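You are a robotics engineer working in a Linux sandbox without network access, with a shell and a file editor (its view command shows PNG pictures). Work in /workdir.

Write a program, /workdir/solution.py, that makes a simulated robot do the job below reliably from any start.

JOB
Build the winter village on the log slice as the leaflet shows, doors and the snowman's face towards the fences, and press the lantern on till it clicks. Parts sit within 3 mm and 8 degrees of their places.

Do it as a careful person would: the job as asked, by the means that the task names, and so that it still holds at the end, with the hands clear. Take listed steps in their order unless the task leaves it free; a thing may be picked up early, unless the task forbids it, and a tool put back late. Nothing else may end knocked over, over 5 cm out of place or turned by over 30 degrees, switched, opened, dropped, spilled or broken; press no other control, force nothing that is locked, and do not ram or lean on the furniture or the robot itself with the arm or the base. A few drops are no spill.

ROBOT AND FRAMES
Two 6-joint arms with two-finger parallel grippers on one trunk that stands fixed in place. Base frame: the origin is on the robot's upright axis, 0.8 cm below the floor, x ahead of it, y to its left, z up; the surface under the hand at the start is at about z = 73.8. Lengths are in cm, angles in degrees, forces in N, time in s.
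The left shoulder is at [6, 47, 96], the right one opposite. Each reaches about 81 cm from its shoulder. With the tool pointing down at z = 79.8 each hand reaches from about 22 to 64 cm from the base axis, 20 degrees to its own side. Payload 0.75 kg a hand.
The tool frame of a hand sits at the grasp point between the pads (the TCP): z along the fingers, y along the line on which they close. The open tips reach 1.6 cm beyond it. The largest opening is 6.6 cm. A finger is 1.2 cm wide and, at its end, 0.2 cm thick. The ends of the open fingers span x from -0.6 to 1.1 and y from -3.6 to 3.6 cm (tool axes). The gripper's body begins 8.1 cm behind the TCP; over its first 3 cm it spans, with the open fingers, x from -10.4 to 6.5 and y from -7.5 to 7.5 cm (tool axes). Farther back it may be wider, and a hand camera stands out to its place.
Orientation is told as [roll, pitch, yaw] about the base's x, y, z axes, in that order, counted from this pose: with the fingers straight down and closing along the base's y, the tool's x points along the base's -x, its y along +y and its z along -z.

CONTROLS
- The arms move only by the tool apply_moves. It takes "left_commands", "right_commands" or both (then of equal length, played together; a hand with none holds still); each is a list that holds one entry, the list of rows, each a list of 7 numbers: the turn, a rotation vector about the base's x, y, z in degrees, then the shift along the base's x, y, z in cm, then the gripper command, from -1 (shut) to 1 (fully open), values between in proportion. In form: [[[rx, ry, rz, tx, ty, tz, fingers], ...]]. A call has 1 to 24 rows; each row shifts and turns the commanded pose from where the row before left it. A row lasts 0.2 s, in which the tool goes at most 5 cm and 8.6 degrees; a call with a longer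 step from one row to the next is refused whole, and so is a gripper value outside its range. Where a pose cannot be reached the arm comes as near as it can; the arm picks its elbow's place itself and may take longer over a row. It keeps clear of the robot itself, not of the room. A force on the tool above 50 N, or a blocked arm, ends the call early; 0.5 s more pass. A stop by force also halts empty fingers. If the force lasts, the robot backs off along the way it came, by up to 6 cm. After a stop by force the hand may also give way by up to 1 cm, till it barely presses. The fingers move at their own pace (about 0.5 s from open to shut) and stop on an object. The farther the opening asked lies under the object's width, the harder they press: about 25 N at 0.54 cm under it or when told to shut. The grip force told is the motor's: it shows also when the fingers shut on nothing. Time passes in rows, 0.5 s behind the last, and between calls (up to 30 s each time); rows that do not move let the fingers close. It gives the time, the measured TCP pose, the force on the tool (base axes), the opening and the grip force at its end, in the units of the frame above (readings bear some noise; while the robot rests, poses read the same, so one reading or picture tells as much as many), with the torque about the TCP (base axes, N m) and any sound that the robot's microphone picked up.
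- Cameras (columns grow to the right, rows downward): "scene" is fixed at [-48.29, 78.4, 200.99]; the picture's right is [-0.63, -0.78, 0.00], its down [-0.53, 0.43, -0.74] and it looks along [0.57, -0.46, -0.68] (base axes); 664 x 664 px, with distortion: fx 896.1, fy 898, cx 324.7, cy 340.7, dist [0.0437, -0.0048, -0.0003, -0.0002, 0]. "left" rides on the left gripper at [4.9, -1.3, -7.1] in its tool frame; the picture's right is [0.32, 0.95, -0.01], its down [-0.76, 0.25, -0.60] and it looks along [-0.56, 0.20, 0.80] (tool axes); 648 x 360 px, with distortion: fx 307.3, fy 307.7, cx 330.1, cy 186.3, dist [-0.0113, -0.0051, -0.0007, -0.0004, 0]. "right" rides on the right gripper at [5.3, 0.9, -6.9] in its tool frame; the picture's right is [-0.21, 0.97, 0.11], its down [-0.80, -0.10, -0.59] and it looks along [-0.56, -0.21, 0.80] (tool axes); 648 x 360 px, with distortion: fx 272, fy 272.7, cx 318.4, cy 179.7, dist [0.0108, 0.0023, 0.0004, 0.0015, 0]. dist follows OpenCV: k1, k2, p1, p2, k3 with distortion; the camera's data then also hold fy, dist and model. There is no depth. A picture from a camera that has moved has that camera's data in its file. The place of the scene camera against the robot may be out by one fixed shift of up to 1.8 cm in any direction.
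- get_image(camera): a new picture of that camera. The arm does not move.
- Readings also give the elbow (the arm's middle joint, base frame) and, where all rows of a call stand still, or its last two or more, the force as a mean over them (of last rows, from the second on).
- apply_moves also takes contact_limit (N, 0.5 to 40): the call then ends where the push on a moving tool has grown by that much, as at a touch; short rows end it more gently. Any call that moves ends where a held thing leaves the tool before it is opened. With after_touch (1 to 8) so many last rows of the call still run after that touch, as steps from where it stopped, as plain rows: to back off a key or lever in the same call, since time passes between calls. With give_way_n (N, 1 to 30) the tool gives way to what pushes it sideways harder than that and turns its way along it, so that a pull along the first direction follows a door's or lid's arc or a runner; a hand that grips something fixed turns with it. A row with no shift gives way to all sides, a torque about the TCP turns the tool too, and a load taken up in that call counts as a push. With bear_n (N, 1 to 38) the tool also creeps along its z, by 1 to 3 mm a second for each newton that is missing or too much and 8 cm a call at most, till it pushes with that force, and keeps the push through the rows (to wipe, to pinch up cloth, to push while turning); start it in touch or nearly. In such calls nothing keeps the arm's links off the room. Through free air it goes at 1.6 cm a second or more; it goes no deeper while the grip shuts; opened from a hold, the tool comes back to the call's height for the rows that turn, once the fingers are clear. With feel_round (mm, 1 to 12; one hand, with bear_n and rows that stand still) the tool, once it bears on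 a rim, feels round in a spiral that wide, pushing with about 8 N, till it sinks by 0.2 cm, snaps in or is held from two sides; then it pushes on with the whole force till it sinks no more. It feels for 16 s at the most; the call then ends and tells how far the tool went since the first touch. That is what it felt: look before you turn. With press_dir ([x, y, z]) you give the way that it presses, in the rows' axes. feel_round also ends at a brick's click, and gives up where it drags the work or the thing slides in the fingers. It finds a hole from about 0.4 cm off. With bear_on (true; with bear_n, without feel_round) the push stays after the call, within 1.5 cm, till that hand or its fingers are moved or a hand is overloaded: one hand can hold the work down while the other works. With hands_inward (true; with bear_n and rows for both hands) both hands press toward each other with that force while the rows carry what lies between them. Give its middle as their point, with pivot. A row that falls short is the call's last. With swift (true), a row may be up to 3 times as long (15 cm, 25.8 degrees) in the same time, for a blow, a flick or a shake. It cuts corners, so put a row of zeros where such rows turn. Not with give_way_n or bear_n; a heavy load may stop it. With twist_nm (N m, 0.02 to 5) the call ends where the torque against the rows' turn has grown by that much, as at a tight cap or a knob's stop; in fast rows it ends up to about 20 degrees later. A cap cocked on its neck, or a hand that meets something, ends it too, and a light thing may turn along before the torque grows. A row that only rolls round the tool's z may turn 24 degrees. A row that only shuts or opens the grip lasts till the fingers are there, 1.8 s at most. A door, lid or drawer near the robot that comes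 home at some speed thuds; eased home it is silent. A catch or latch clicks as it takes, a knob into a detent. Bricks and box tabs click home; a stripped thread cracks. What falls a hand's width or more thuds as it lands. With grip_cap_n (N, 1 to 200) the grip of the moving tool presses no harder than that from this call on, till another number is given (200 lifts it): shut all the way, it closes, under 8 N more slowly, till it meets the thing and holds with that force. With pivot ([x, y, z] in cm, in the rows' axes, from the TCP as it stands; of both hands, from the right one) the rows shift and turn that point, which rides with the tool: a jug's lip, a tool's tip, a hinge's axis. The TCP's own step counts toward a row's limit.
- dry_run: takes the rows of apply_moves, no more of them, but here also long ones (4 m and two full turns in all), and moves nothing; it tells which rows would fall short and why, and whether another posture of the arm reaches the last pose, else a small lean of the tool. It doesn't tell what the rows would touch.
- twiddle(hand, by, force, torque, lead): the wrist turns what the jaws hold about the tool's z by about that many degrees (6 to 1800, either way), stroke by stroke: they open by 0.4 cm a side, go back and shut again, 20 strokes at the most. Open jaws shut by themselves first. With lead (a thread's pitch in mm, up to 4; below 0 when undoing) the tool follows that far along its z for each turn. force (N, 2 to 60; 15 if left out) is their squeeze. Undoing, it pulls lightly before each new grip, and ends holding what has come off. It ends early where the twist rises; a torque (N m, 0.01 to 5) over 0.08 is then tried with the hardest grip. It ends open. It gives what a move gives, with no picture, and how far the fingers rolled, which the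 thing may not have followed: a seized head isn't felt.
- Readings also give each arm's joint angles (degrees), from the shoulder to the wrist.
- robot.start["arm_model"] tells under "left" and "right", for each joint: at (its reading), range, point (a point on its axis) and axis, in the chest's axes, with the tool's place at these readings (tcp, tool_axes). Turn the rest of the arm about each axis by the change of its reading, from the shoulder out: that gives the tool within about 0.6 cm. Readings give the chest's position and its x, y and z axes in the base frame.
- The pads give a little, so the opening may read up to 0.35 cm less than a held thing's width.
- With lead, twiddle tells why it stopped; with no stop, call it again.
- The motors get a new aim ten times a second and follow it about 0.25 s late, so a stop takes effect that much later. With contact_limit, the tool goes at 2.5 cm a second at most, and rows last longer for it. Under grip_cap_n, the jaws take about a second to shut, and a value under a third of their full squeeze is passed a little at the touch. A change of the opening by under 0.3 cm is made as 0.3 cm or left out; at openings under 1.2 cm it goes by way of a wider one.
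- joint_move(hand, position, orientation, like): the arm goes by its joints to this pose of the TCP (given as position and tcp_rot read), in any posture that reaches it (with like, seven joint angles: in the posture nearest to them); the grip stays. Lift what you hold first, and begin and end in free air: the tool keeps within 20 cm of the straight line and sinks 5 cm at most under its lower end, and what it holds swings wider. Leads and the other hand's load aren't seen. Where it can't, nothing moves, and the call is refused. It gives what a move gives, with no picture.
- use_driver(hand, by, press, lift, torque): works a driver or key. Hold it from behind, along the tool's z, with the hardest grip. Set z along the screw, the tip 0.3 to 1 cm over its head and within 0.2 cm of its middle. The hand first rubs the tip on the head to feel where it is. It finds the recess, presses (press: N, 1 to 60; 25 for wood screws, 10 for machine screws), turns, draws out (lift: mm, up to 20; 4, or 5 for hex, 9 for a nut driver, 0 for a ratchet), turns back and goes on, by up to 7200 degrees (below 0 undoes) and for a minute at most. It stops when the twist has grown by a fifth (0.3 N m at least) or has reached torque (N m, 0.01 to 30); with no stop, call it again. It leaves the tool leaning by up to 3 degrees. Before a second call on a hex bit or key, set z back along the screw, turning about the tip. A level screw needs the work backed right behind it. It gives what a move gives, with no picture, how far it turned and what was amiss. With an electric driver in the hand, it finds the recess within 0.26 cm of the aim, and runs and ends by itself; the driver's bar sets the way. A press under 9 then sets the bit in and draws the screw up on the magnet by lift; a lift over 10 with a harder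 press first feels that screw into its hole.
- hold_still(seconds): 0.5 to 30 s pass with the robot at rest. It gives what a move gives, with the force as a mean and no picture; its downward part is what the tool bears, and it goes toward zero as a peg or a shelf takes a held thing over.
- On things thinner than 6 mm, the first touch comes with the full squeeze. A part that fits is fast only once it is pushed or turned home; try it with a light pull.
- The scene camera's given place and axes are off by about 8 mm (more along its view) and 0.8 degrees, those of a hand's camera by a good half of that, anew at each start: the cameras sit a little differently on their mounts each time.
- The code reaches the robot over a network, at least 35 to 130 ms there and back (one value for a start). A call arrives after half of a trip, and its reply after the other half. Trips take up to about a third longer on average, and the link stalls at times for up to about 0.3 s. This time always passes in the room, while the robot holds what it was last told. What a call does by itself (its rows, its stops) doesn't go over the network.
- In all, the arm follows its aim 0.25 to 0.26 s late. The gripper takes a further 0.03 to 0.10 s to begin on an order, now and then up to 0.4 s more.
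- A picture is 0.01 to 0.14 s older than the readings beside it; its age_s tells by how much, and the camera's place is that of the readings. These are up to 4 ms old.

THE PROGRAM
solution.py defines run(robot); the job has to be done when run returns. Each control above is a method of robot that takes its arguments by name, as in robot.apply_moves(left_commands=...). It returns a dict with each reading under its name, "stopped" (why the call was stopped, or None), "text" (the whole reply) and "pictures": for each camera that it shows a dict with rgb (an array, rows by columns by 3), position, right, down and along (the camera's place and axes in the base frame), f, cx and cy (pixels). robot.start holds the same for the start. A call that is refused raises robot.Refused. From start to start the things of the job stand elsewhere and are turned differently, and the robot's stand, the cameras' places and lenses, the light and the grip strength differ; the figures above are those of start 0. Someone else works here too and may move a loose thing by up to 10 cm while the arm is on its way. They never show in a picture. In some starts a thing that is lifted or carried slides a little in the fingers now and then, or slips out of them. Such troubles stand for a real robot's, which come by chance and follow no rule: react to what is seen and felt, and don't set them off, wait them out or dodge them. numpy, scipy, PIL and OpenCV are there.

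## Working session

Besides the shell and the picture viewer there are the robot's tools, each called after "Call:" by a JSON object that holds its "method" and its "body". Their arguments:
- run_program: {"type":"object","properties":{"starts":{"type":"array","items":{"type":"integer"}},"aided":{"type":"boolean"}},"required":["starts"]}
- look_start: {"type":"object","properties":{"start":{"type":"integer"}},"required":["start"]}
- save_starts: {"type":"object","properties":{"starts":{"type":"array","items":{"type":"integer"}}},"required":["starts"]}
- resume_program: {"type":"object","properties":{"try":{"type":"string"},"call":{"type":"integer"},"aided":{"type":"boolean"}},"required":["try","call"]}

Start 0 reads:
time_s: 0.0
left_position: [33.66, 11.27, 103.69]
left_tcp_rot: [0.7, 0.4, 0.0]
left_wrist_force: [0.1, -0.8, -0.2]
left_ft_torque: [-0.01, 0.01, -0.03]
left_gripper_width: 6.59
left_finger_force: 0.0
left_joint angles: [52.3, 19.2, 0.0, 68.3, 0.0, 93.3, 52.3]
left_elbow: [15.49, 34.7, 122.4]
right_position: [29.48, -19.71, 109.71]
right_tcp_rot: [-0.5, 0.3, -0.1]
right_wrist_force: [0.2, -0.1, 0.7]
right_ft_torque: [-0.03, 0.04, 0.0]
right_gripper_width: 6.59
right_finger_force: 0.0
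right_joint angles: [49.3, 0.9, 0.0, 81.8, 0.0, 97.8, 49.3]
right_elbow: [10.19, -42.09, 125.92]
chest position: [0.01, -0.0, 96.0]
chest axes: [[1.0, 0.0, 0.0], [0.0, 1.0, 0.0], [0.0, 0.0, 1.0]]
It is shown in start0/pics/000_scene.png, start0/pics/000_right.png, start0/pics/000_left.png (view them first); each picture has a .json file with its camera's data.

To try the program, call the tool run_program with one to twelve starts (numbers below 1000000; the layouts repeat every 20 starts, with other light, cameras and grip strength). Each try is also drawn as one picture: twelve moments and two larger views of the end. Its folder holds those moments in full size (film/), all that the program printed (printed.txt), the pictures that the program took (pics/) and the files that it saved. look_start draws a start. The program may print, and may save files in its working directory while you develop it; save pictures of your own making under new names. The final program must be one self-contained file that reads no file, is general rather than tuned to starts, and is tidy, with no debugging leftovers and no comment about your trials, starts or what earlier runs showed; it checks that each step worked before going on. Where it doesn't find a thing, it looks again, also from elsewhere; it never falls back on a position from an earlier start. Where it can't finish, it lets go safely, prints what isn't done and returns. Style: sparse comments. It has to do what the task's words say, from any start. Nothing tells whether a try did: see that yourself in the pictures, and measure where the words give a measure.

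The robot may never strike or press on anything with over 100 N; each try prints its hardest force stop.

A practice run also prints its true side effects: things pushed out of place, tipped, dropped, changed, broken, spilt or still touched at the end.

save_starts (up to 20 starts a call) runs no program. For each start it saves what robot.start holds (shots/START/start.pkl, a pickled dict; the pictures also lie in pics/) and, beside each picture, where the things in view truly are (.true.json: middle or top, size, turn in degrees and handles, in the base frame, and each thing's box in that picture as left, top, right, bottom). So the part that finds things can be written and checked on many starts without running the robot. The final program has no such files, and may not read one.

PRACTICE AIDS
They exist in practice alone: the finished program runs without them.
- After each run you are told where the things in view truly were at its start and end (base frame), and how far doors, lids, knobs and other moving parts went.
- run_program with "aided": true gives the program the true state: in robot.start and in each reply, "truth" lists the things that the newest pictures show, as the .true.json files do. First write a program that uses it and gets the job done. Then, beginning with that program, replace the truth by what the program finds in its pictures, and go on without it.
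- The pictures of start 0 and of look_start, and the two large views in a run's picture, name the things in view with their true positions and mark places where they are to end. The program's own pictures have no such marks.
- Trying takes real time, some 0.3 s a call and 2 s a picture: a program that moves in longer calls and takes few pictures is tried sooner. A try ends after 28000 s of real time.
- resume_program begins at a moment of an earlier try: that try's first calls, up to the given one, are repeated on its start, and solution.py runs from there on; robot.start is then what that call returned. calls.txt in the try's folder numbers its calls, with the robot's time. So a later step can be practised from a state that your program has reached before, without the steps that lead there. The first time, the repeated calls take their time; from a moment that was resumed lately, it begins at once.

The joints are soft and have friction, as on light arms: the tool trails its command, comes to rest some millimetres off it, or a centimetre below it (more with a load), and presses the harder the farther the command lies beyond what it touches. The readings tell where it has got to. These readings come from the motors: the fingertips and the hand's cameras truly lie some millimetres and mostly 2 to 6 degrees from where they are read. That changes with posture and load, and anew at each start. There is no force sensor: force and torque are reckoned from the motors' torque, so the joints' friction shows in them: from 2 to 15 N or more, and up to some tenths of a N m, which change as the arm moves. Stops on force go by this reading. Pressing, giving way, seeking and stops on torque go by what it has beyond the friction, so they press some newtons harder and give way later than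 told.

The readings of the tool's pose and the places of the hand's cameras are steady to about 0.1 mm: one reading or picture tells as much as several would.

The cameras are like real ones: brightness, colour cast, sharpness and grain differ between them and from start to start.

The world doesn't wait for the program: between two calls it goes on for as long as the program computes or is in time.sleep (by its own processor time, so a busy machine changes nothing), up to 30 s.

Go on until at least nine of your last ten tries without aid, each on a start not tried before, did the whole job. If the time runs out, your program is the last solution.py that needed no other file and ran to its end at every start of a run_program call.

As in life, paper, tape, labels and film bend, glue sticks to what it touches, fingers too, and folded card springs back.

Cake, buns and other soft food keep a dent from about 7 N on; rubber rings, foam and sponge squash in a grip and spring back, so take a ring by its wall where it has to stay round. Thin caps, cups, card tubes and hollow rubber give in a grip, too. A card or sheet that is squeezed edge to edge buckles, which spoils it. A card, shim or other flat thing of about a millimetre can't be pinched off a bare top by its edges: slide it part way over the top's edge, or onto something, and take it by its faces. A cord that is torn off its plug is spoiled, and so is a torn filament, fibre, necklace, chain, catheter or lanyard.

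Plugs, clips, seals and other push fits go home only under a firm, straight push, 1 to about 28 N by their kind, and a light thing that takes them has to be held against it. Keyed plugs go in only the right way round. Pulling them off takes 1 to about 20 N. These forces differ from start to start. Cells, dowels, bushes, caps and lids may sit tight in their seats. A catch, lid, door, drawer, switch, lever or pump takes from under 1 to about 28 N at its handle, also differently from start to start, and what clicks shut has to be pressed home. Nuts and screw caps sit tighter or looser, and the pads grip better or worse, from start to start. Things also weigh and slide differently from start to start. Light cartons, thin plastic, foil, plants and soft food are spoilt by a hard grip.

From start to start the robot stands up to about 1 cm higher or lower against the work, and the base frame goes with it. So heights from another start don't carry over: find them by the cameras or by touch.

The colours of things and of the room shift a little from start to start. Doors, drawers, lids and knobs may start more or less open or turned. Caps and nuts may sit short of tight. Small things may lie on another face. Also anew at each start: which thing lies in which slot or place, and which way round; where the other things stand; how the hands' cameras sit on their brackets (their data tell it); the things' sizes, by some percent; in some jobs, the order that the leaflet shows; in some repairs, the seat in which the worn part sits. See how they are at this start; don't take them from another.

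```bash
cd /workdir && ls -laR . | head -50 && cat start0/pics/*.json && nproc && free -g && python3 -c "import cv2, scipy, numpy; print(cv2.__version__, scipy.__version__, numpy.__version__)"; pip list 2>/dev/null
```

```text
.:
total 16
drwxr-xr-x  4 agent agent 4096 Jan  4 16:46 .
drwxr-xr-x 22 root  root  4096 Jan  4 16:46 ..
drwxr-xr-x  2 agent agent 4096 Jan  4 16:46 pics
drwxr-xr-x  3 agent agent 4096 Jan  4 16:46 start0

./pics:
total 8
drwxr-xr-x 2 agent agent 4096 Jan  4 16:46 .
drwxr-xr-x 4 agent agent 4096 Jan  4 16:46 ..

./start0:
total 12
drwxr-xr-x 3 agent agent 4096 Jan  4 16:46 .
drwxr-xr-x 4 agent agent 4096 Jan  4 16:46 ..
drwxr-xr-x 2 agent agent 4096 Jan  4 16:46 pics

./start0/pics:
total 1340
drwxr-xr-x 2 agent agent   4096 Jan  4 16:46 .
drwxr-xr-x 3 agent agent   4096 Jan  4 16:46 ..
-rw-r--r-- 1 agent agent    275 Jan  1  1970 000_left.json
-rw-r--r-- 1 agent agent 355271 Jan  1  1970 000_left.png
-rw-r--r-- 1 agent agent    275 Jan  1  1970 000_right.json
-rw-r--r-- 1 agent agent 324260 Jan  1  1970 000_right.png
-rw-r--r-- 1 agent agent    277 Jan  1  1970 000_scene.json
-rw-r--r-- 1 agent agent 666959 Jan  1  1970 000_scene.png
{"position": [28.79, 9.97, 110.84], "right": [-0.3196, 0.9473, 0.023], "down": [0.7667, 0.2442, 0.5938], "along": [0.5569, 0.2074, -0.8043], "f": 307.3, "cx": 330.1, "cy": 186.3, "fy": 307.7, "dist": [-0.0113, -0.0051, -0.0007, -0.0004, 0], "model": "radial", "age_s": 0.049}{"position": [24.17, -18.75, 116.54], "right": [0.2078, 0.9709, -0.119], "down": [0.8037, -0.1002, 0.5866], "along": [0.5576, -0.2176, -0.8011], "f": 272.0, "cx": 318.4, "cy": 179.7, "fy": 272.7, "dist": [0.0108, 0.0023, 0.0004, 0.0015, 0], "model": "radial", "age_s": 0.026}{"position": [-48.29, 78.4, 200.99], "right": [-0.6311, -0.7757, 0.0], "down":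 [-0.5255, 0.4275, -0.7356], "along": [0.5706, -0.4642, -0.6774], "f": 896.1, "cx": 324.7, "cy": 340.7, "fy": 898.0, "dist": [0.0437, -0.0048, -0.0003, -0.0002, 0], "model": "radial", "age_s": 0.041}2
               total        used        free      shared  buff/cache   available
Mem:               3           0           3           0           0           3
Swap:              0           0           0
4.12.0 1.16.1 2.3.5
```

View /workdir/start0/pics/000_scene.png

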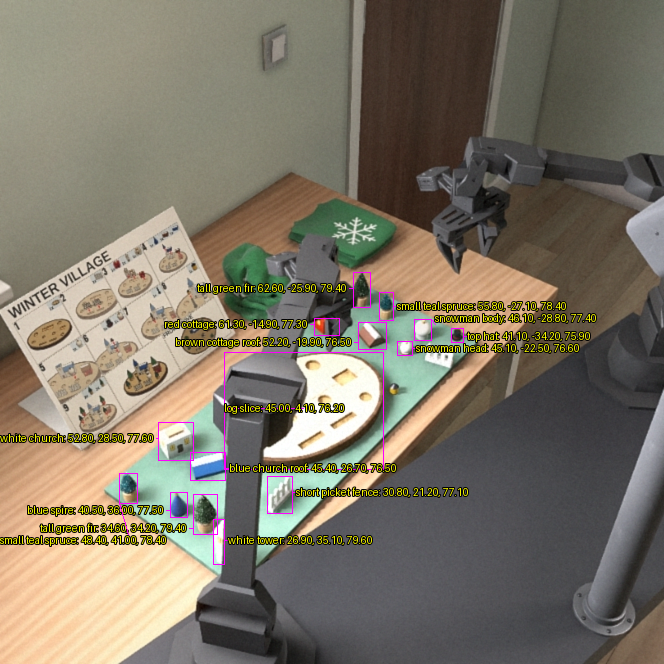

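View /workdir/start0/pics/000_right.png

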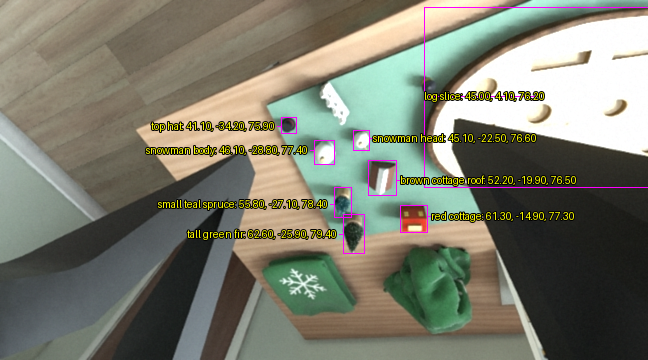

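View /workdir/start0/pics/000_left.png

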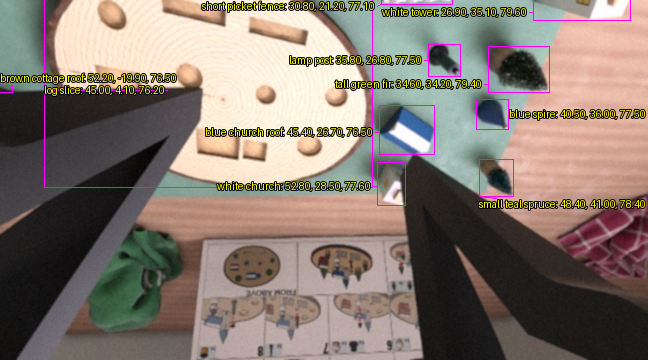

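Call:
{"method": "save_starts", "body": {"starts": [0,1,2,3,4,5,6,7,8,9,10,11,12,13,14,15,16,17,18,19]}}

```text
shots/0: start.pkl, pics/000_scene.true.json, pics/000_right.true.json, pics/000_left.true.json
shots/1: start.pkl, pics/000_scene.true.json, pics/000_right.true.json, pics/000_left.true.json
shots/2: start.pkl, pics/000_scene.true.json, pics/000_right.true.json, pics/000_left.true.json
shots/3: start.pkl, pics/000_scene.true.json, pics/000_right.true.json, pics/000_left.true.json
shots/4: start.pkl, pics/000_scene.true.json, pics/000_right.true.json, pics/000_left.true.json
shots/5: start.pkl, pics/000_scene.true.json, pics/000_right.true.json, pics/000_left.true.json
shots/6: start.pkl, pics/000_scene.true.json, pics/000_right.true.json, pics/000_left.true.json
shots/7: start.pkl, pics/000_scene.true.json, pics/000_right.true.json, pics/000_left.true.json
shots/8: start.pkl, pics/000_scene.true.json, pics/000_right.true.json, pics/000_left.true.json
shots/9: start.pkl, pics/000_scene.true.json, pics/000_right.true.json, pics/000_left.true.json
shots/10: start.pkl, pics/000_scene.true.json, pics/000_right.true.json, pics/000_left.true.json
shots/11: start.pkl, pics/000_scene.true.json, pics/000_right.true.json, pics/000_left.true.json
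shots/12: start.pkl, pics/000_scene.true.json, pics/000_right.true.json, pics/000_left.true.json
shots/13: start.pkl, pics/000_scene.true.json, pics/000_right.true.json, pics/000_left.true.json
shots/14: start.pkl, pics/000_scene.true.json, pics/000_right.true.json, pics/000_left.true.json
shots/15: start.pkl, pics/000_scene.true.json, pics/000_right.true.json, pics/000_left.true.json
shots/16: start.pkl, pics/000_scene.true.json, pics/000_right.true.json, pics/000_left.true.json
shots/17: start.pkl, pics/000_scene.true.json, pics/000_right.true.json, pics/000_left.true.json
shots/18: start.pkl, pics/000_scene.true.json, pics/000_right.true.json, pics/000_left.true.json
shots/19: start.pkl, pics/000_scene.true.json, pics/000_right.true.json, pics/000_left.true.json
```

Call:
{"method": "look_start", "body": {"start": 1}}

```text
time_s: 0.0
left_position: [27.57, 9.12, 106.55]
left_tcp_rot: [0.7, 0.4, 0.0]
left_wrist_force: [-1.3, 0.7, -1.0]
left_ft_torque: [-0.03, -0.03, 0.04]
left_gripper_width: 6.61
left_finger_force: 0.0
left_joint angles: [60.3, 16.1, 0.0, 67.5, 0.0, 97.2, 60.3]
left_elbow: [12.99, 34.8, 123.2]
right_position: [34.57, -23.57, 103.97]
right_tcp_rot: [-0.4, 0.5, -0.1]
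right_wrist_force: [-0.6, 0.3, -0.2]
right_ft_torque: [-0.03, -0.01, -0.01]
right_gripper_width: 6.61
right_finger_force: 0.0
right_joint angles: [39.4, 2.4, 0.0, 90.9, 0.1, 87.3, 39.4]
right_elbow: [11.61, -42.4, 125.71]
chest position: [-0.01, -0.01, 96.0]
chest axes: [[1.0, -0.0004, 0.0], [0.0004, 1.0, 0.0], [0.0, 0.0, 1.0]]
pictures: runs/002_start1/pics/000_scene.png, runs/002_start1/pics/000_right.png, runs/002_start1/pics/000_left.png
```

```bash
cd /workdir && cat shots/0/pics/000_scene.true.json; echo; echo; cat shots/0/pics/000_left.true.json; echo; cat shots/0/pics/000_right.true.json; ls shots/0/pics; python3 -c "
import pickle
d=pickle.load(open('shots/0/start.pkl','rb'))
for k,v in d.items():
    if k!='pictures': print(k, v)
for k,v in d['pictures'].items(): print(k,{a:(b if a!='rgb' else b.shape) for a,b in v.items()})
"
```

```text
{"time_s": 0.0, "things": [{"name": "log slice", "centre": [45.0, 4.1, 76.2], "size": [34.0, 25.0, 2.4], "yaw": -90.0, "tilt": 0, "foot_top_z": [75.0, 77.4], "box": [224, 352, 383, 469]}, {"name": "white church", "centre": [52.8, 28.5, 77.6], "size": [5.0, 3.6, 5.1], "yaw": -97.0, "tilt": 0, "foot_top_z": [75.0, 80.1], "box": [158, 422, 193, 460]}, {"name": "white tower", "centre": [26.9, 35.1, 79.6], "size": [2.8, 2.8, 9.2], "yaw": 19.0, "tilt": 0, "foot_top_z": [75.0, 84.2], "box": [213, 519, 224, 564]}, {"name": "red cottage", "centre": [61.3, -14.9, 77.3], "size": [4.2, 3.2, 4.5], "yaw": 89.0, "tilt": 0, "foot_top_z": [75.0, 79.5], "box": [314, 318, 339, 335]}, {"name": "blue church roof", "centre": [45.4, 26.7, 76.5], "size": [5.6, 4.4, 3.0], "yaw": -110.0, "tilt": 0, "foot_top_z": [75.0, 78.0], "box": [190, 452, 225, 480]}, {"name": "brown cottage roof", "centre": [52.2, -19.9, 76.5], "size": [4.8, 4.0, 3.0], "yaw": 169.0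, "tilt": 0, "foot_top_z": [75.0, 78.0], "box": [358, 322, 386, 349]}, {"name": "blue spire", "centre": [40.5, 36.0, 77.5], "size": [2.9, 2.9, 5.0], "yaw": -153.0, "tilt": 0, "foot_top_z": [75.0, 80.0], "box": [170, 492, 187, 517]}, {"name": "tall green fir", "centre": [34.6, 34.2, 79.4], "size": [3.8, 3.8, 8.8], "yaw": -120.0, "tilt": 0, "foot_top_z": [75.0, 83.8], "box": [193, 494, 217, 534]}, {"name": "tall green fir", "centre": [62.6, -25.9, 79.4], "size": [3.8, 3.8, 8.8], "yaw": -157.0, "tilt": 0, "foot_top_z": [75.0, 83.8], "box": [353, 272, 370, 307]}, {"name": "small teal spruce", "centre": [48.4, 41.0, 78.4], "size": [2.9, 2.9, 6.8], "yaw": 92.0, "tilt": 0, "foot_top_z": [75.0, 81.8], "box": [119, 473, 137, 503]}, {"name": "small teal spruce", "centre": [55.8, -27.1, 78.4], "size": [2.9, 2.9, 6.8], "yaw": -3.0, "tilt": 0, "foot_top_z": [75.0, 81.8], "box": [379, 292, 393, 320]}, {"name": "snowman body", "centre": [46.1, -28.8, 77.4], "size": [3.5, 3.5, 4.7], "yaw": -55.0, "tilt": 0, "foot_top_z": [75.0, 79.7], "box": [414, 319, 431, 340]}, {"name": "snowman head", "centre": [45.1, -22.5, 76.6], "size": [2.5, 3.2, 3.1], "yaw": 110.0, "tilt": 0, "foot_top_z": [75.0, 78.1], "box": [397, 341, 412, 355]}, {"name": "top hat", "centre": [41.1, -34.2, 75.9], "size": [2.4, 2.3, 1.8], "yaw": -105.0, "tilt": 0, "foot_top_z": [75.0, 76.8], "box": [451, 328, 463, 342]}, {"name": "lamp post", "centre": [35.8, 26.8, 77.5], "size": [2.1, 2.1, 6.6], "yaw": -38.0, "tilt": 0, "foot_top_z": [74.2, 80.8]}, {"name": "short picket fence", "centre": [30.8, 21.2, 77.1], "size": [5.6, 1.4, 4.2], "yaw": -75.0, "tilt": 0, "foot_top_z": [75.0, 79.2], "box": [267, 476, 292, 513]}]}

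{"time_s": 0.0, "things": [{"name": "log slice", "centre": [45.0, 4.1, 76.2], "size": [34.0, 25.0, 2.4], "yaw": -90.0, "tilt": 0, "foot_top_z": [75.0, 77.4], "box": [44, -6, 372, 187]}, {"name": "white church", "centre": [52.8, 28.5, 77.6], "size": [5.0, 3.6, 5.1], "yaw": -97.0, "tilt": 0, "foot_top_z": [75.0, 80.1], "box": [377, 162, 405, 205]}, {"name": "white tower", "centre": [26.9, 35.1, 79.6], "size": [2.8, 2.8, 9.2], "yaw": 19.0, "tilt": 0, "foot_top_z": [75.0, 84.2], "box": [533, -5, 630, 20]}, {"name": "red cottage", "centre": [61.3, -14.9, 77.3], "size": [4.2, 3.2, 4.5], "yaw": 89.0, "tilt": 0, "foot_top_z": [75.0, 79.5]}, {"name": "blue church roof", "centre": [45.4, 26.7, 76.5], "size": [5.6, 4.4, 3.0], "yaw": -110.0, "tilt": 0, "foot_top_z": [75.0, 78.0], "box": [379, 105, 434, 154]}, {"name": "brown cottage roof", "centre": [52.2, -19.9, 76.5], "size": [4.8, 4.0, 3.0], "yaw": 169.0, "tilt": 0, "foot_top_z": [75.0, 78.0], "box": [-10, 85, 12, 92]}, {"name": "blue spire", "centre": [40.5, 36.0, 77.5], "size": [2.9, 2.9, 5.0], "yaw": -153.0, "tilt": 0, "foot_top_z": [75.0, 80.0], "box": [476, 99, 508, 129]}, {"name": "tall green fir", "centre": [34.6, 34.2, 79.4], "size": [3.8, 3.8, 8.8], "yaw": -120.0, "tilt": 0, "foot_top_z": [75.0, 83.8], "box": [488, 46, 549, 92]}, {"name": "tall green fir", "centre": [62.6, -25.9, 79.4], "size": [3.8, 3.8, 8.8], "yaw": -157.0, "tilt": 0, "foot_top_z": [75.0, 83.8]}, {"name": "small teal spruce", "centre": [48.4, 41.0, 78.4], "size": [2.9, 2.9, 6.8], "yaw": 92.0, "tilt": 0, "foot_top_z": [75.0, 81.8], "box": [479, 159, 513, 196]}, {"name": "small teal spruce", "centre": [55.8, -27.1, 78.4], "size": [2.9, 2.9, 6.8], "yaw": -3.0, "tilt": 0, "foot_top_z": [75.0, 81.8]}, {"name": "snowman body", "centre": [46.1, -28.8, 77.4],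 "size": [3.5, 3.5, 4.7], "yaw": -55.0, "tilt": 0, "foot_top_z": [75.0, 79.7]}, {"name": "snowman head", "centre": [45.1, -22.5, 76.6], "size": [2.5, 3.2, 3.1], "yaw": 110.0, "tilt": 0, "foot_top_z": [75.0, 78.1]}, {"name": "top hat", "centre": [41.1, -34.2, 75.9], "size": [2.4, 2.3, 1.8], "yaw": -105.0, "tilt": 0, "foot_top_z": [75.0, 76.8]}, {"name": "lamp post", "centre": [35.8, 26.8, 77.5], "size": [2.1, 2.1, 6.6], "yaw": -38.0, "tilt": 0, "foot_top_z": [74.2, 80.8], "box": [428, 44, 460, 76]}, {"name": "short picket fence", "centre": [30.8, 21.2, 77.1], "size": [5.6, 1.4, 4.2], "yaw": -75.0, "tilt": 0, "foot_top_z": [75.0, 79.2], "box": [381, -6, 452, 4]}]}
{"time_s": 0.0, "things": [{"name": "log slice", "centre": [45.0, 4.1, 76.2], "size": [34.0, 25.0, 2.4], "yaw": -90.0, "tilt": 0, "foot_top_z": [75.0, 77.4], "box": [424, 7, 653, 187]}, {"name": "white church", "centre": [52.8, 28.5, 77.6], "size": [5.0, 3.6, 5.1], "yaw": -97.0, "tilt": 0, "foot_top_z": [75.0, 80.1]}, {"name": "white tower", "centre": [26.9, 35.1, 79.6], "size": [2.8, 2.8, 9.2], "yaw": 19.0, "tilt": 0, "foot_top_z": [75.0, 84.2]}, {"name": "red cottage", "centre": [61.3, -14.9, 77.3], "size": [4.2, 3.2, 4.5], "yaw": 89.0, "tilt": 0, "foot_top_z": [75.0, 79.5], "box": [400, 205, 427, 232]}, {"name": "blue church roof", "centre": [45.4, 26.7, 76.5], "size": [5.6, 4.4, 3.0], "yaw": -110.0, "tilt": 0, "foot_top_z": [75.0, 78.0]}, {"name": "brown cottage roof", "centre": [52.2, -19.9, 76.5], "size": [4.8, 4.0, 3.0], "yaw": 169.0, "tilt": 0, "foot_top_z": [75.0, 78.0], "box": [368, 160, 396, 195]}, {"name": "blue spire", "centre": [40.5, 36.0, 77.5], "size": [2.9, 2.9, 5.0], "yaw": -153.0, "tilt": 0, "foot_top_z": [75.0, 80.0]}, {"name": "tall green fir", "centre": [34.6, 34.2, 79.4], "size": [3.8, 3.8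, 8.8], "yaw": -120.0, "tilt": 0, "foot_top_z": [75.0, 83.8]}, {"name": "tall green fir", "centre": [62.6, -25.9, 79.4], "size": [3.8, 3.8, 8.8], "yaw": -157.0, "tilt": 0, "foot_top_z": [75.0, 83.8], "box": [343, 214, 364, 253]}, {"name": "small teal spruce", "centre": [48.4, 41.0, 78.4], "size": [2.9, 2.9, 6.8], "yaw": 92.0, "tilt": 0, "foot_top_z": [75.0, 81.8]}, {"name": "small teal spruce", "centre": [55.8, -27.1, 78.4], "size": [2.9, 2.9, 6.8], "yaw": -3.0, "tilt": 0, "foot_top_z": [75.0, 81.8], "box": [334, 187, 351, 217]}, {"name": "snowman body", "centre": [46.1, -28.8, 77.4], "size": [3.5, 3.5, 4.7], "yaw": -55.0, "tilt": 0, "foot_top_z": [75.0, 79.7], "box": [314, 140, 334, 164]}, {"name": "snowman head", "centre": [45.1, -22.5, 76.6], "size": [2.5, 3.2, 3.1], "yaw": 110.0, "tilt": 0, "foot_top_z": [75.0, 78.1], "box": [353, 130, 369, 150]}, {"name": "top hat", "centre": [41.1, -34.2, 75.9], "size": [2.4, 2.3, 1.8], "yaw": -105.0, "tilt": 0, "foot_top_z": [75.0, 76.8], "box": [281, 117, 296, 133]}, {"name": "lamp post", "centre": [35.8, 26.8, 77.5], "size": [2.1, 2.1, 6.6], "yaw": -38.0, "tilt": 0, "foot_top_z": [74.2, 80.8]}, {"name": "short picket fence", "centre": [30.8, 21.2, 77.1], "size": [5.6, 1.4, 4.2], "yaw": -75.0, "tilt": 0, "foot_top_z": [75.0, 79.2]}]}000_left.json
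000_left.png
000_left.true.json
000_right.json
000_right.png
000_right.true.json
000_scene.json
000_scene.png
000_scene.true.json
stopped None
text time_s: 0.0
left_position: [33.66, 11.27, 103.69]
left_tcp_rot: [0.7, 0.4, 0.0]
left_wrist_force: [0.1, -0.8, -0.2]
left_ft_torque: [-0.01, 0.01, -0.03]
left_gripper_width: 6.59
left_finger_force: 0.0
left_joint angles: [52.3, 19.2, 0.0, 68.3, 0.0, 93.3, 52.3]
left_elbow: [15.49, 34.7, 122.4]
right_position: [29.48, -19.71, 109.71]
right_tcp_rot: [-0.5, 0.3, -0.1]
right_wrist_force: [0.2, -0.1, 0.7]
right_ft_torque: [-0.03, 0.04, 0.0]
right_gripper_width: 6.59
right_finger_force: 0.0
right_joint angles: [49.3, 0.9, 0.0, 81.8, 0.0, 97.8, 49.3]
right_elbow: [10.19, -42.09, 125.92]
chest position: [0.01, -0.0, 96.0]
chest axes: [[1.0, 0.0, 0.0], [0.0, 1.0, 0.0], [0.0, 0.0, 1.0]]
time_s 0.0
left_position [33.66, 11.27, 103.69]
left_tcp_rot [0.7, 0.4, 0.0]
left_wrist_force [0.1, -0.8, -0.2]
left_ft_torque [-0.01, 0.01, -0.03]
left_gripper_width 6.59
left_finger_force 0.0
left_joint angles [52.3, 19.2, 0.0, 68.3, 0.0, 93.3, 52.3]
left_elbow [15.49, 34.7, 122.4]
right_position [29.48, -19.71, 109.71]
right_tcp_rot [-0.5, 0.3, -0.1]
right_wrist_force [0.2, -0.1, 0.7]
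right_ft_torque [-0.03, 0.04, 0.0]
right_gripper_width 6.59
right_finger_force 0.0
right_joint angles [49.3, 0.9, 0.0, 81.8, 0.0, 97.8, 49.3]
right_elbow [10.19, -42.09, 125.92]
chest position [0.01, -0.0, 96.0]
chest axes [[1.0, 0.0, 0.0], [0.0, 1.0, 0.0], [0.0, 0.0, 1.0]]
arm_model {'left': {'at': [52.31, 19.19, 0.0, 68.35, -0.02, 93.28, 52.26], 'range': [[-175.0, 175.0], [-104.0, 70.0], [0.0, 0.0], [2.0, 178.0], [-175.0, 175.0], [-105.0, 126.0], [-175.0, 175.0]], 'point': [[6.0, 47.0, -4.81], [6.0, 47.0, 0.0], [6.0, 47.0, 0.0], [15.47, 34.75, 26.38], [27.69, 18.94, 27.24], [33.79, 11.03, 27.67], [33.71, 11.15, 17.19]], 'axis': [[0.0, 0.0, -1.0], [0.7913, 0.6114, 0.0], [0.0, 0.0, 0.0], [0.7913, 0.6114, 0.0], [-0.6109, 0.7906, -0.043], [0.7913, 0.6115, 0.0004], [0.0084, -0.0114, 0.9999]], 'slides': [False, False, False, False, False, False, False], 'tcp': [33.64, 11.26, 7.69], 'tool_axes': [[-1.0, 0.0, 0.0076], [0.0001, 0.9999, 0.0114], [-0.0076, 0.0114, -0.9999]]}, 'right': {'at': [49.34, 0.93, 0.0, 81.83, -0.04, 97.81, 49.35], 'range': [[-175.0, 175.0], [-104.0, 70.0], [0.0, 0.0], [2.0, 178.0], [-175.0, 175.0], [-105.0, 126.0], [-175.0, 175.0]], 'point': [[6.0, -47.0, -4.8], [6.0, -47.0, 0.0], [6.0, -47.0, 0.0], [10.2, -42.11, 29.9], [23.12, -27.06, 32.42], [29.59, -19.54, 33.68], [29.53, -19.62, 23.21]], 'axis': [[0.0, 0.0, 1.0], [-0.7586, 0.6516, 0.0], [0.0, 0.0, 0.0], [-0.7586, 0.6516, 0.0], [0.6464, 0.7525, 0.126], [-0.7585, 0.6516, -0.0008], [-0.006, -0.0081, -1.0]], 'slides': [False, False, False, False, False, False, False], 'tcp': [29.48, -19.7, 13.71], 'tool_axes': [[-1.0, 0.001, 0.0051], [0.0009, 1.0, -0.0081], [-0.0052, -0.0081, -1.0]]}}
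scene {'position': array([-48.29,  78.4 , 200.99]), 'right': array([-0.6311, -0.7757,  0.    ]), 'down': array([-0.5255,  0.4275, -0.7356]), 'along': array([ 0.5706, -0.4642, -0.6774]), 'f': 896.1, 'cx': 324.7, 'cy': 340.7, 'fy': 898.0, 'dist': array([ 0.0437, -0.0048, -0.0003, -0.0002,  0.    ]), 'model': 'radial', 'age_s': 0.041, 'rgb': (664, 664, 3)}
right {'position': array([ 24.17, -18.75, 116.54]), 'right': array([ 0.2078,  0.9709, -0.119 ]), 'down': array([ 0.8037, -0.1002,  0.5866]), 'along': array([ 0.5576, -0.2176, -0.8011]), 'f': 272.0, 'cx': 318.4, 'cy': 179.7, 'fy': 272.7, 'dist': array([0.0108, 0.0023, 0.0004, 0.0015, 0.    ]), 'model': 'radial', 'age_s': 0.026, 'rgb': (360, 648, 3)}
left {'position': array([ 28.79,   9.97, 110.84]), 'right': array([-0.3196,  0.9473,  0.023 ]), 'down': array([0.7667, 0.2442, 0.5938]), 'along': array([ 0.5569,  0.2074, -0.8043]), 'f': 307.3, 'cx': 330.1, 'cy': 186.3, 'fy': 307.7, 'dist': array([-0.0113, -0.0051, -0.0007, -0.0004,  0.    ]), 'model': 'radial', 'age_s': 0.049, 'rgb': (360, 648, 3)}
```

View /workdir/runs/002_start1/pics/000_scene.png

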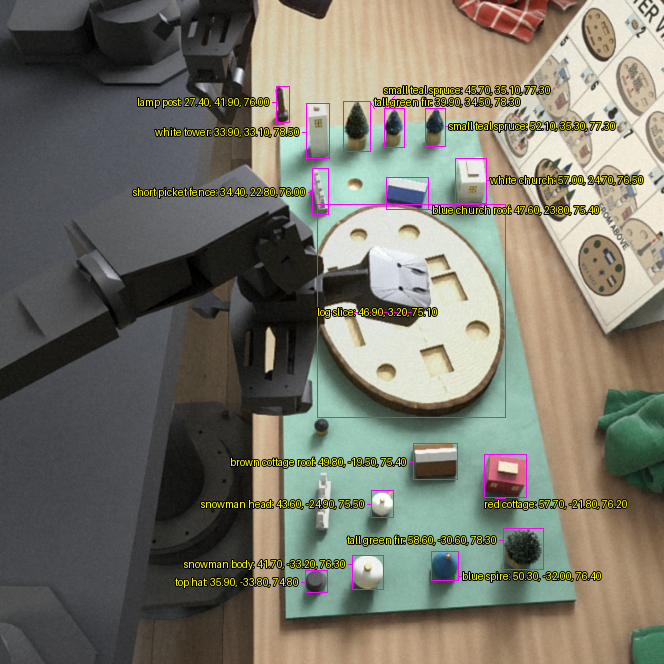

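```bash
cd /workdir && mkdir -p tmp && cat > tmp/mont.py <<'E'
import pickle, numpy as np, cv2
for g in range(0,20,6):
    ims=[pickle.load(open(f'shots/{s}/start.pkl','rb'))['pictures']['scene']['rgb'] for s in range(g,min(g+6,20))]
    print([i.shape for i in ims])
    ims=[cv2.resize(i,(664,664)) for i in ims]
    while len(ims)<6: ims.append(np.zeros_like(ims[0]))
    m=np.vstack([np.hstack(ims[:3]),np.hstack(ims[3:])])
    cv2.imwrite(f'tmp/m{g}.jpg',m[...,::-1])
for s in range(20):
    d=pickle.load(open(f'shots/{s}/start.pkl','rb'))
    p=d['pictures']
    print(s,p['scene']['position'],p['scene']['f'],p['left']['f'],p['right']['f'],p['left']['rgb'].shape,d['left_position'],d['right_position'], np.round(p['left']['position']-d['left_position'],1), np.round(p['right']['position']-d['right_position'],1))
E
python3 tmp/mont.py
python3 - <<'E'
import json
for s in range(20):
    t=json.load(open(f'/workdir/shots/{s}/pics/000_scene.true.json'))['things']
    print(s, len(t), [(x['centre'],x['size'],x['yaw']) for x in t if x['name']=='log slice'])
names={}
for s in range(20):
    t=json.load(open(f'/workdir/shots/{s}/pics/000_scene.true.json'))['things']
    for x in t: names.setdefault(x['name'],[]).append((s,x))
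for n,l in names.items():
    print(n,len(l),set(tuple(x['size']) for s,x in l), set(x['tilt'] for s,x in l), set(k for s,x in l for k in x))
E
```

```text
[(664, 664, 3), (664, 664, 3), (664, 664, 3), (664, 664, 3), (664, 664, 3), (664, 664, 3)]
[(664, 664, 3), (664, 664, 3), (664, 664, 3), (664, 664, 3), (664, 664, 3), (664, 664, 3)]
[(664, 664, 3), (664, 664, 3), (664, 664, 3), (664, 664, 3), (664, 664, 3), (664, 664, 3)]
[(664, 664, 3), (664, 664, 3)]
0 [-48.29  78.4  200.99] 896.1 307.3 272.0 (360, 648, 3) [33.66, 11.27, 103.69] [29.48, -19.71, 109.71] [-4.9 -1.3  7.2] [-5.3  1.   6.8]
1 [ 42.26 -52.61 159.23] 733.4 268.7 276.3 (360, 648, 3) [27.57, 9.12, 106.55] [34.57, -23.57, 103.97] [-5.  -1.8  6.8] [-4.8  1.1  6.7]
2 [ 22.39  83.52 135.48] 712.3 292.8 264.7 (360, 648, 3) [32.76, 13.39, 102.79] [37.84, -17.74, 99.19] [-4.9 -1.2  6.8] [-4.7  1.4  7. ]
3 [  0.51  20.13 205.8 ] 902.2 259.9 277.0 (360, 648, 3) [32.66, 13.74, 104.34] [37.96, -17.54, 98.79] [-5.1 -1.   6.8] [-5.3  0.9  6.5]
4 [ 42.72 -79.6  178.96] 923.2 287.5 248.7 (360, 648, 3) [34.28, 8.88, 102.48] [37.45, -18.6, 99.04] [-5.  -1.5  6.8] [-5.   1.2  6.9]
5 [ 17.95  75.18 139.12] 805.5 284.5 252.8 (360, 648, 3) [33.95, 10.1, 102.96] [31.22, -16.81, 104.39] [-5.2 -1.4  6.8] [-5.1  1.   7. ]
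6 [ 32.7   71.09 137.21] 711.1 294.6 313.6 (360, 648, 3) [34.36, 8.38, 96.59] [33.72, -24.81, 106.96] [-5.  -1.3  6.9] [-4.9  1.6  7. ]
7 [ 22.38  86.55 186.89] 868.5 232.0 298.2 (360, 648, 3) [32.5, 14.08, 105.52] [27.38, -9.61, 105.75] [-5.5 -1.6  7. ] [-4.9  1.6  6.4]
8 [ 13.59  33.83 161.42] 568.1 276.2 286.3 (360, 648, 3) [28.92, -0.92, 95.07] [34.01, -44.91, 100.37] [-5.4 -1.6  6.9] [-5.1  1.5  6.6]
9 [ 19.21 -73.4  171.08] 896.1 264.8 318.9 (360, 648, 3) [39.71, 24.33, 104.18] [36.34, -67.1, 103.58] [-5.1 -1.1  7.1] [-5.1  1.5  7.1]
10 [-14.89 -36.25 143.13] 678.6 297.0 267.9 (360, 648, 3) [32.23, 14.64, 105.29] [32.51, -14.14, 106.21] [-5.1 -1.2  6.8] [-4.4  1.8  6.4]
11 [-16.57  71.47 183.86] 817.5 250.8 286.0 (360, 648, 3) [41.09, 23.33, 98.92] [27.77, -8.43, 104.57] [-4.5 -1.4  6.8] [-4.9  1.4  6.4]
12 [ 25.95  62.88 151.88] 687.0 250.6 295.4 (360, 648, 3) [28.44, 5.78, 106.03] [34.1, -24.25, 105.8] [-4.8 -1.8  6.9] [-5.3  2.1  6.8]
13 [ 17.15  69.93 146.89] 695.5 263.8 248.4 (360, 648, 3) [34.33, 8.67, 103.54] [33.59, -25.03, 107.83] [-4.8 -1.5  7.1] [-5.1  0.7  6.9]
14 [ 13.27  96.08 160.12] 905.1 293.0 290.5 (360, 648, 3) [34.11, 9.61, 102.77] [35.51, -22.02, 105.56] [-5.2 -2.1  7.2] [-5.4  0.9  6.5]
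15 [ 33.9   66.53 135.08] 603.7 247.6 247.6 (360, 648, 3) [28.97, 1.26, 104.13] [37.88, -30.9, 99.82] [-5.5 -1.2  6.8] [-5.1  1.6  6.5]
16 [ 28.64 -38.83 158.26] 672.2 300.6 306.0 (360, 648, 3) [26.22, 12.43, 107.68] [27.54, -9.03, 106.75] [-5.2 -1.7  6.9] [-4.4  1.8  6.5]
17 [-24.5   89.99 224.73] 896.1 238.6 293.5 (360, 648, 3) [36.58, 20.32, 104.51] [33.5, -11.37, 102.59] [-5.2 -0.8  7.1] [-5.1  1.5  6.5]
18 [-38.45  83.19 206.89] 905.1 299.8 292.7 (360, 648, 3) [37.78, 18.06, 98.75] [32.77, -13.4, 105.33] [-5.2 -1.2  6.9] [-4.5  1.3  6.5]
19 [  6.85 -68.56 181.12] 932.5 262.5 286.1 (360, 648, 3) [34.75, 6.77, 101.11] [35.54, -22.05, 106.58] [-5.1 -1.5  6.8] [-5.4  1.6  7. ]
0 16 [([45.0, 4.1, 76.2], [34.0, 25.0, 2.4], -90.0)]
1 16 [([46.9, 3.2, 75.1], [34.0, 25.0, 2.4], -73.0)]
2 16 [([44.1, 12.2, 75.2], [34.0, 25.0, 2.4], -86.0)]
3 16 [([40.9, 11.7, 75.6], [34.0, 25.0, 2.4], -101.0)]
4 16 [([51.6, 2.9, 76.3], [34.0, 25.0, 2.4], -100.0)]
5 16 [([49.9, 8.7, 75.9], [34.0, 25.0, 2.4], -103.0)]
6 16 [([45.5, -2.6, 76.2], [34.0, 25.0, 2.4], -80.0)]
7 16 [([49.9, 12.6, 75.1], [34.0, 25.0, 2.4], -105.0)]
8 16 [([39.5, -12.5, 74.8], [34.0, 25.0, 2.4], -105.0)]
9 16 [([45.7, 16.0, 75.1], [34.0, 25.0, 2.4], -68.0)]
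10 16 [([44.1, 8.3, 74.4], [34.0, 25.0, 2.4], -70.0)]
11 16 [([39.8, 10.3, 75.1], [34.0, 25.0, 2.4], -95.0)]
12 16 [([45.0, 4.4, 75.7], [34.0, 25.0, 2.4], -86.0)]
13 16 [([46.2, -2.4, 76.2], [34.0, 25.0, 2.4], -57.0)]
14 16 [([54.9, 3.6, 75.3], [34.0, 25.0, 2.4], -87.0)]
15 16 [([47.6, -3.7, 75.8], [34.0, 25.0, 2.4], -81.0)]
16 16 [([47.1, 13.2, 74.9], [34.0, 25.0, 2.4], -95.0)]
17 16 [([44.3, 18.7, 75.3], [34.0, 25.0, 2.4], -97.0)]
18 16 [([45.6, 8.9, 75.8], [34.0, 25.0, 2.4], -70.0)]
19 16 [([49.9, 3.2, 76.3], [34.0, 25.0, 2.4], -99.0)]
log slice 20 {(34.0, 25.0, 2.4)} {0} {'size', 'foot_top_z', 'tilt', 'yaw', 'name', 'box', 'centre'}
white church 20 {(5.0, 3.6, 5.1)} {0} {'size', 'foot_top_z', 'tilt', 'yaw', 'name', 'box', 'centre'}
white tower 20 {(2.8, 2.8, 9.2)} {0} {'size', 'foot_top_z', 'tilt', 'yaw', 'name', 'box', 'centre'}
red cottage 20 {(4.2, 3.2, 4.5)} {0} {'size', 'foot_top_z', 'tilt', 'yaw', 'name', 'box', 'centre'}
blue church roof 20 {(5.6, 4.4, 3.0)} {0} {'size', 'foot_top_z', 'tilt', 'yaw', 'name', 'box', 'centre'}
brown cottage roof 20 {(4.8, 4.0, 3.0)} {0} {'size', 'foot_top_z', 'tilt', 'yaw', 'name', 'box', 'centre'}
blue spire 20 {(2.9, 2.9, 5.0)} {0} {'size', 'foot_top_z', 'tilt', 'yaw', 'name', 'box', 'centre'}
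tall green fir 40 {(3.8, 3.8, 8.7), (3.8, 3.8, 8.8)} {0} {'size', 'foot_top_z', 'tilt', 'yaw', 'name', 'box', 'centre'}
small teal spruce 40 {(2.9, 2.9, 6.8), (2.9, 2.9, 6.7)} {0} {'size', 'foot_top_z', 'tilt', 'yaw', 'name', 'box', 'centre'}
snowman body 20 {(3.5, 3.5, 4.7)} {0} {'size', 'foot_top_z', 'tilt', 'yaw', 'name', 'box', 'centre'}
snowman head 20 {(2.5, 3.2, 3.1)} {0} {'size', 'foot_top_z', 'tilt', 'yaw', 'name', 'box', 'centre'}
top hat 20 {(2.4, 2.3, 1.8)} {0} {'size', 'foot_top_z', 'tilt', 'yaw', 'name', 'box', 'centre'}
lamp post 20 {(2.1, 2.1, 6.6)} {0} {'size', 'foot_top_z', 'tilt', 'yaw', 'name', 'box', 'centre'}
short picket fence 20 {(5.6, 1.4, 4.2)} {0} {'size', 'foot_top_z', 'tilt', 'yaw', 'name', 'box', 'centre'}
```

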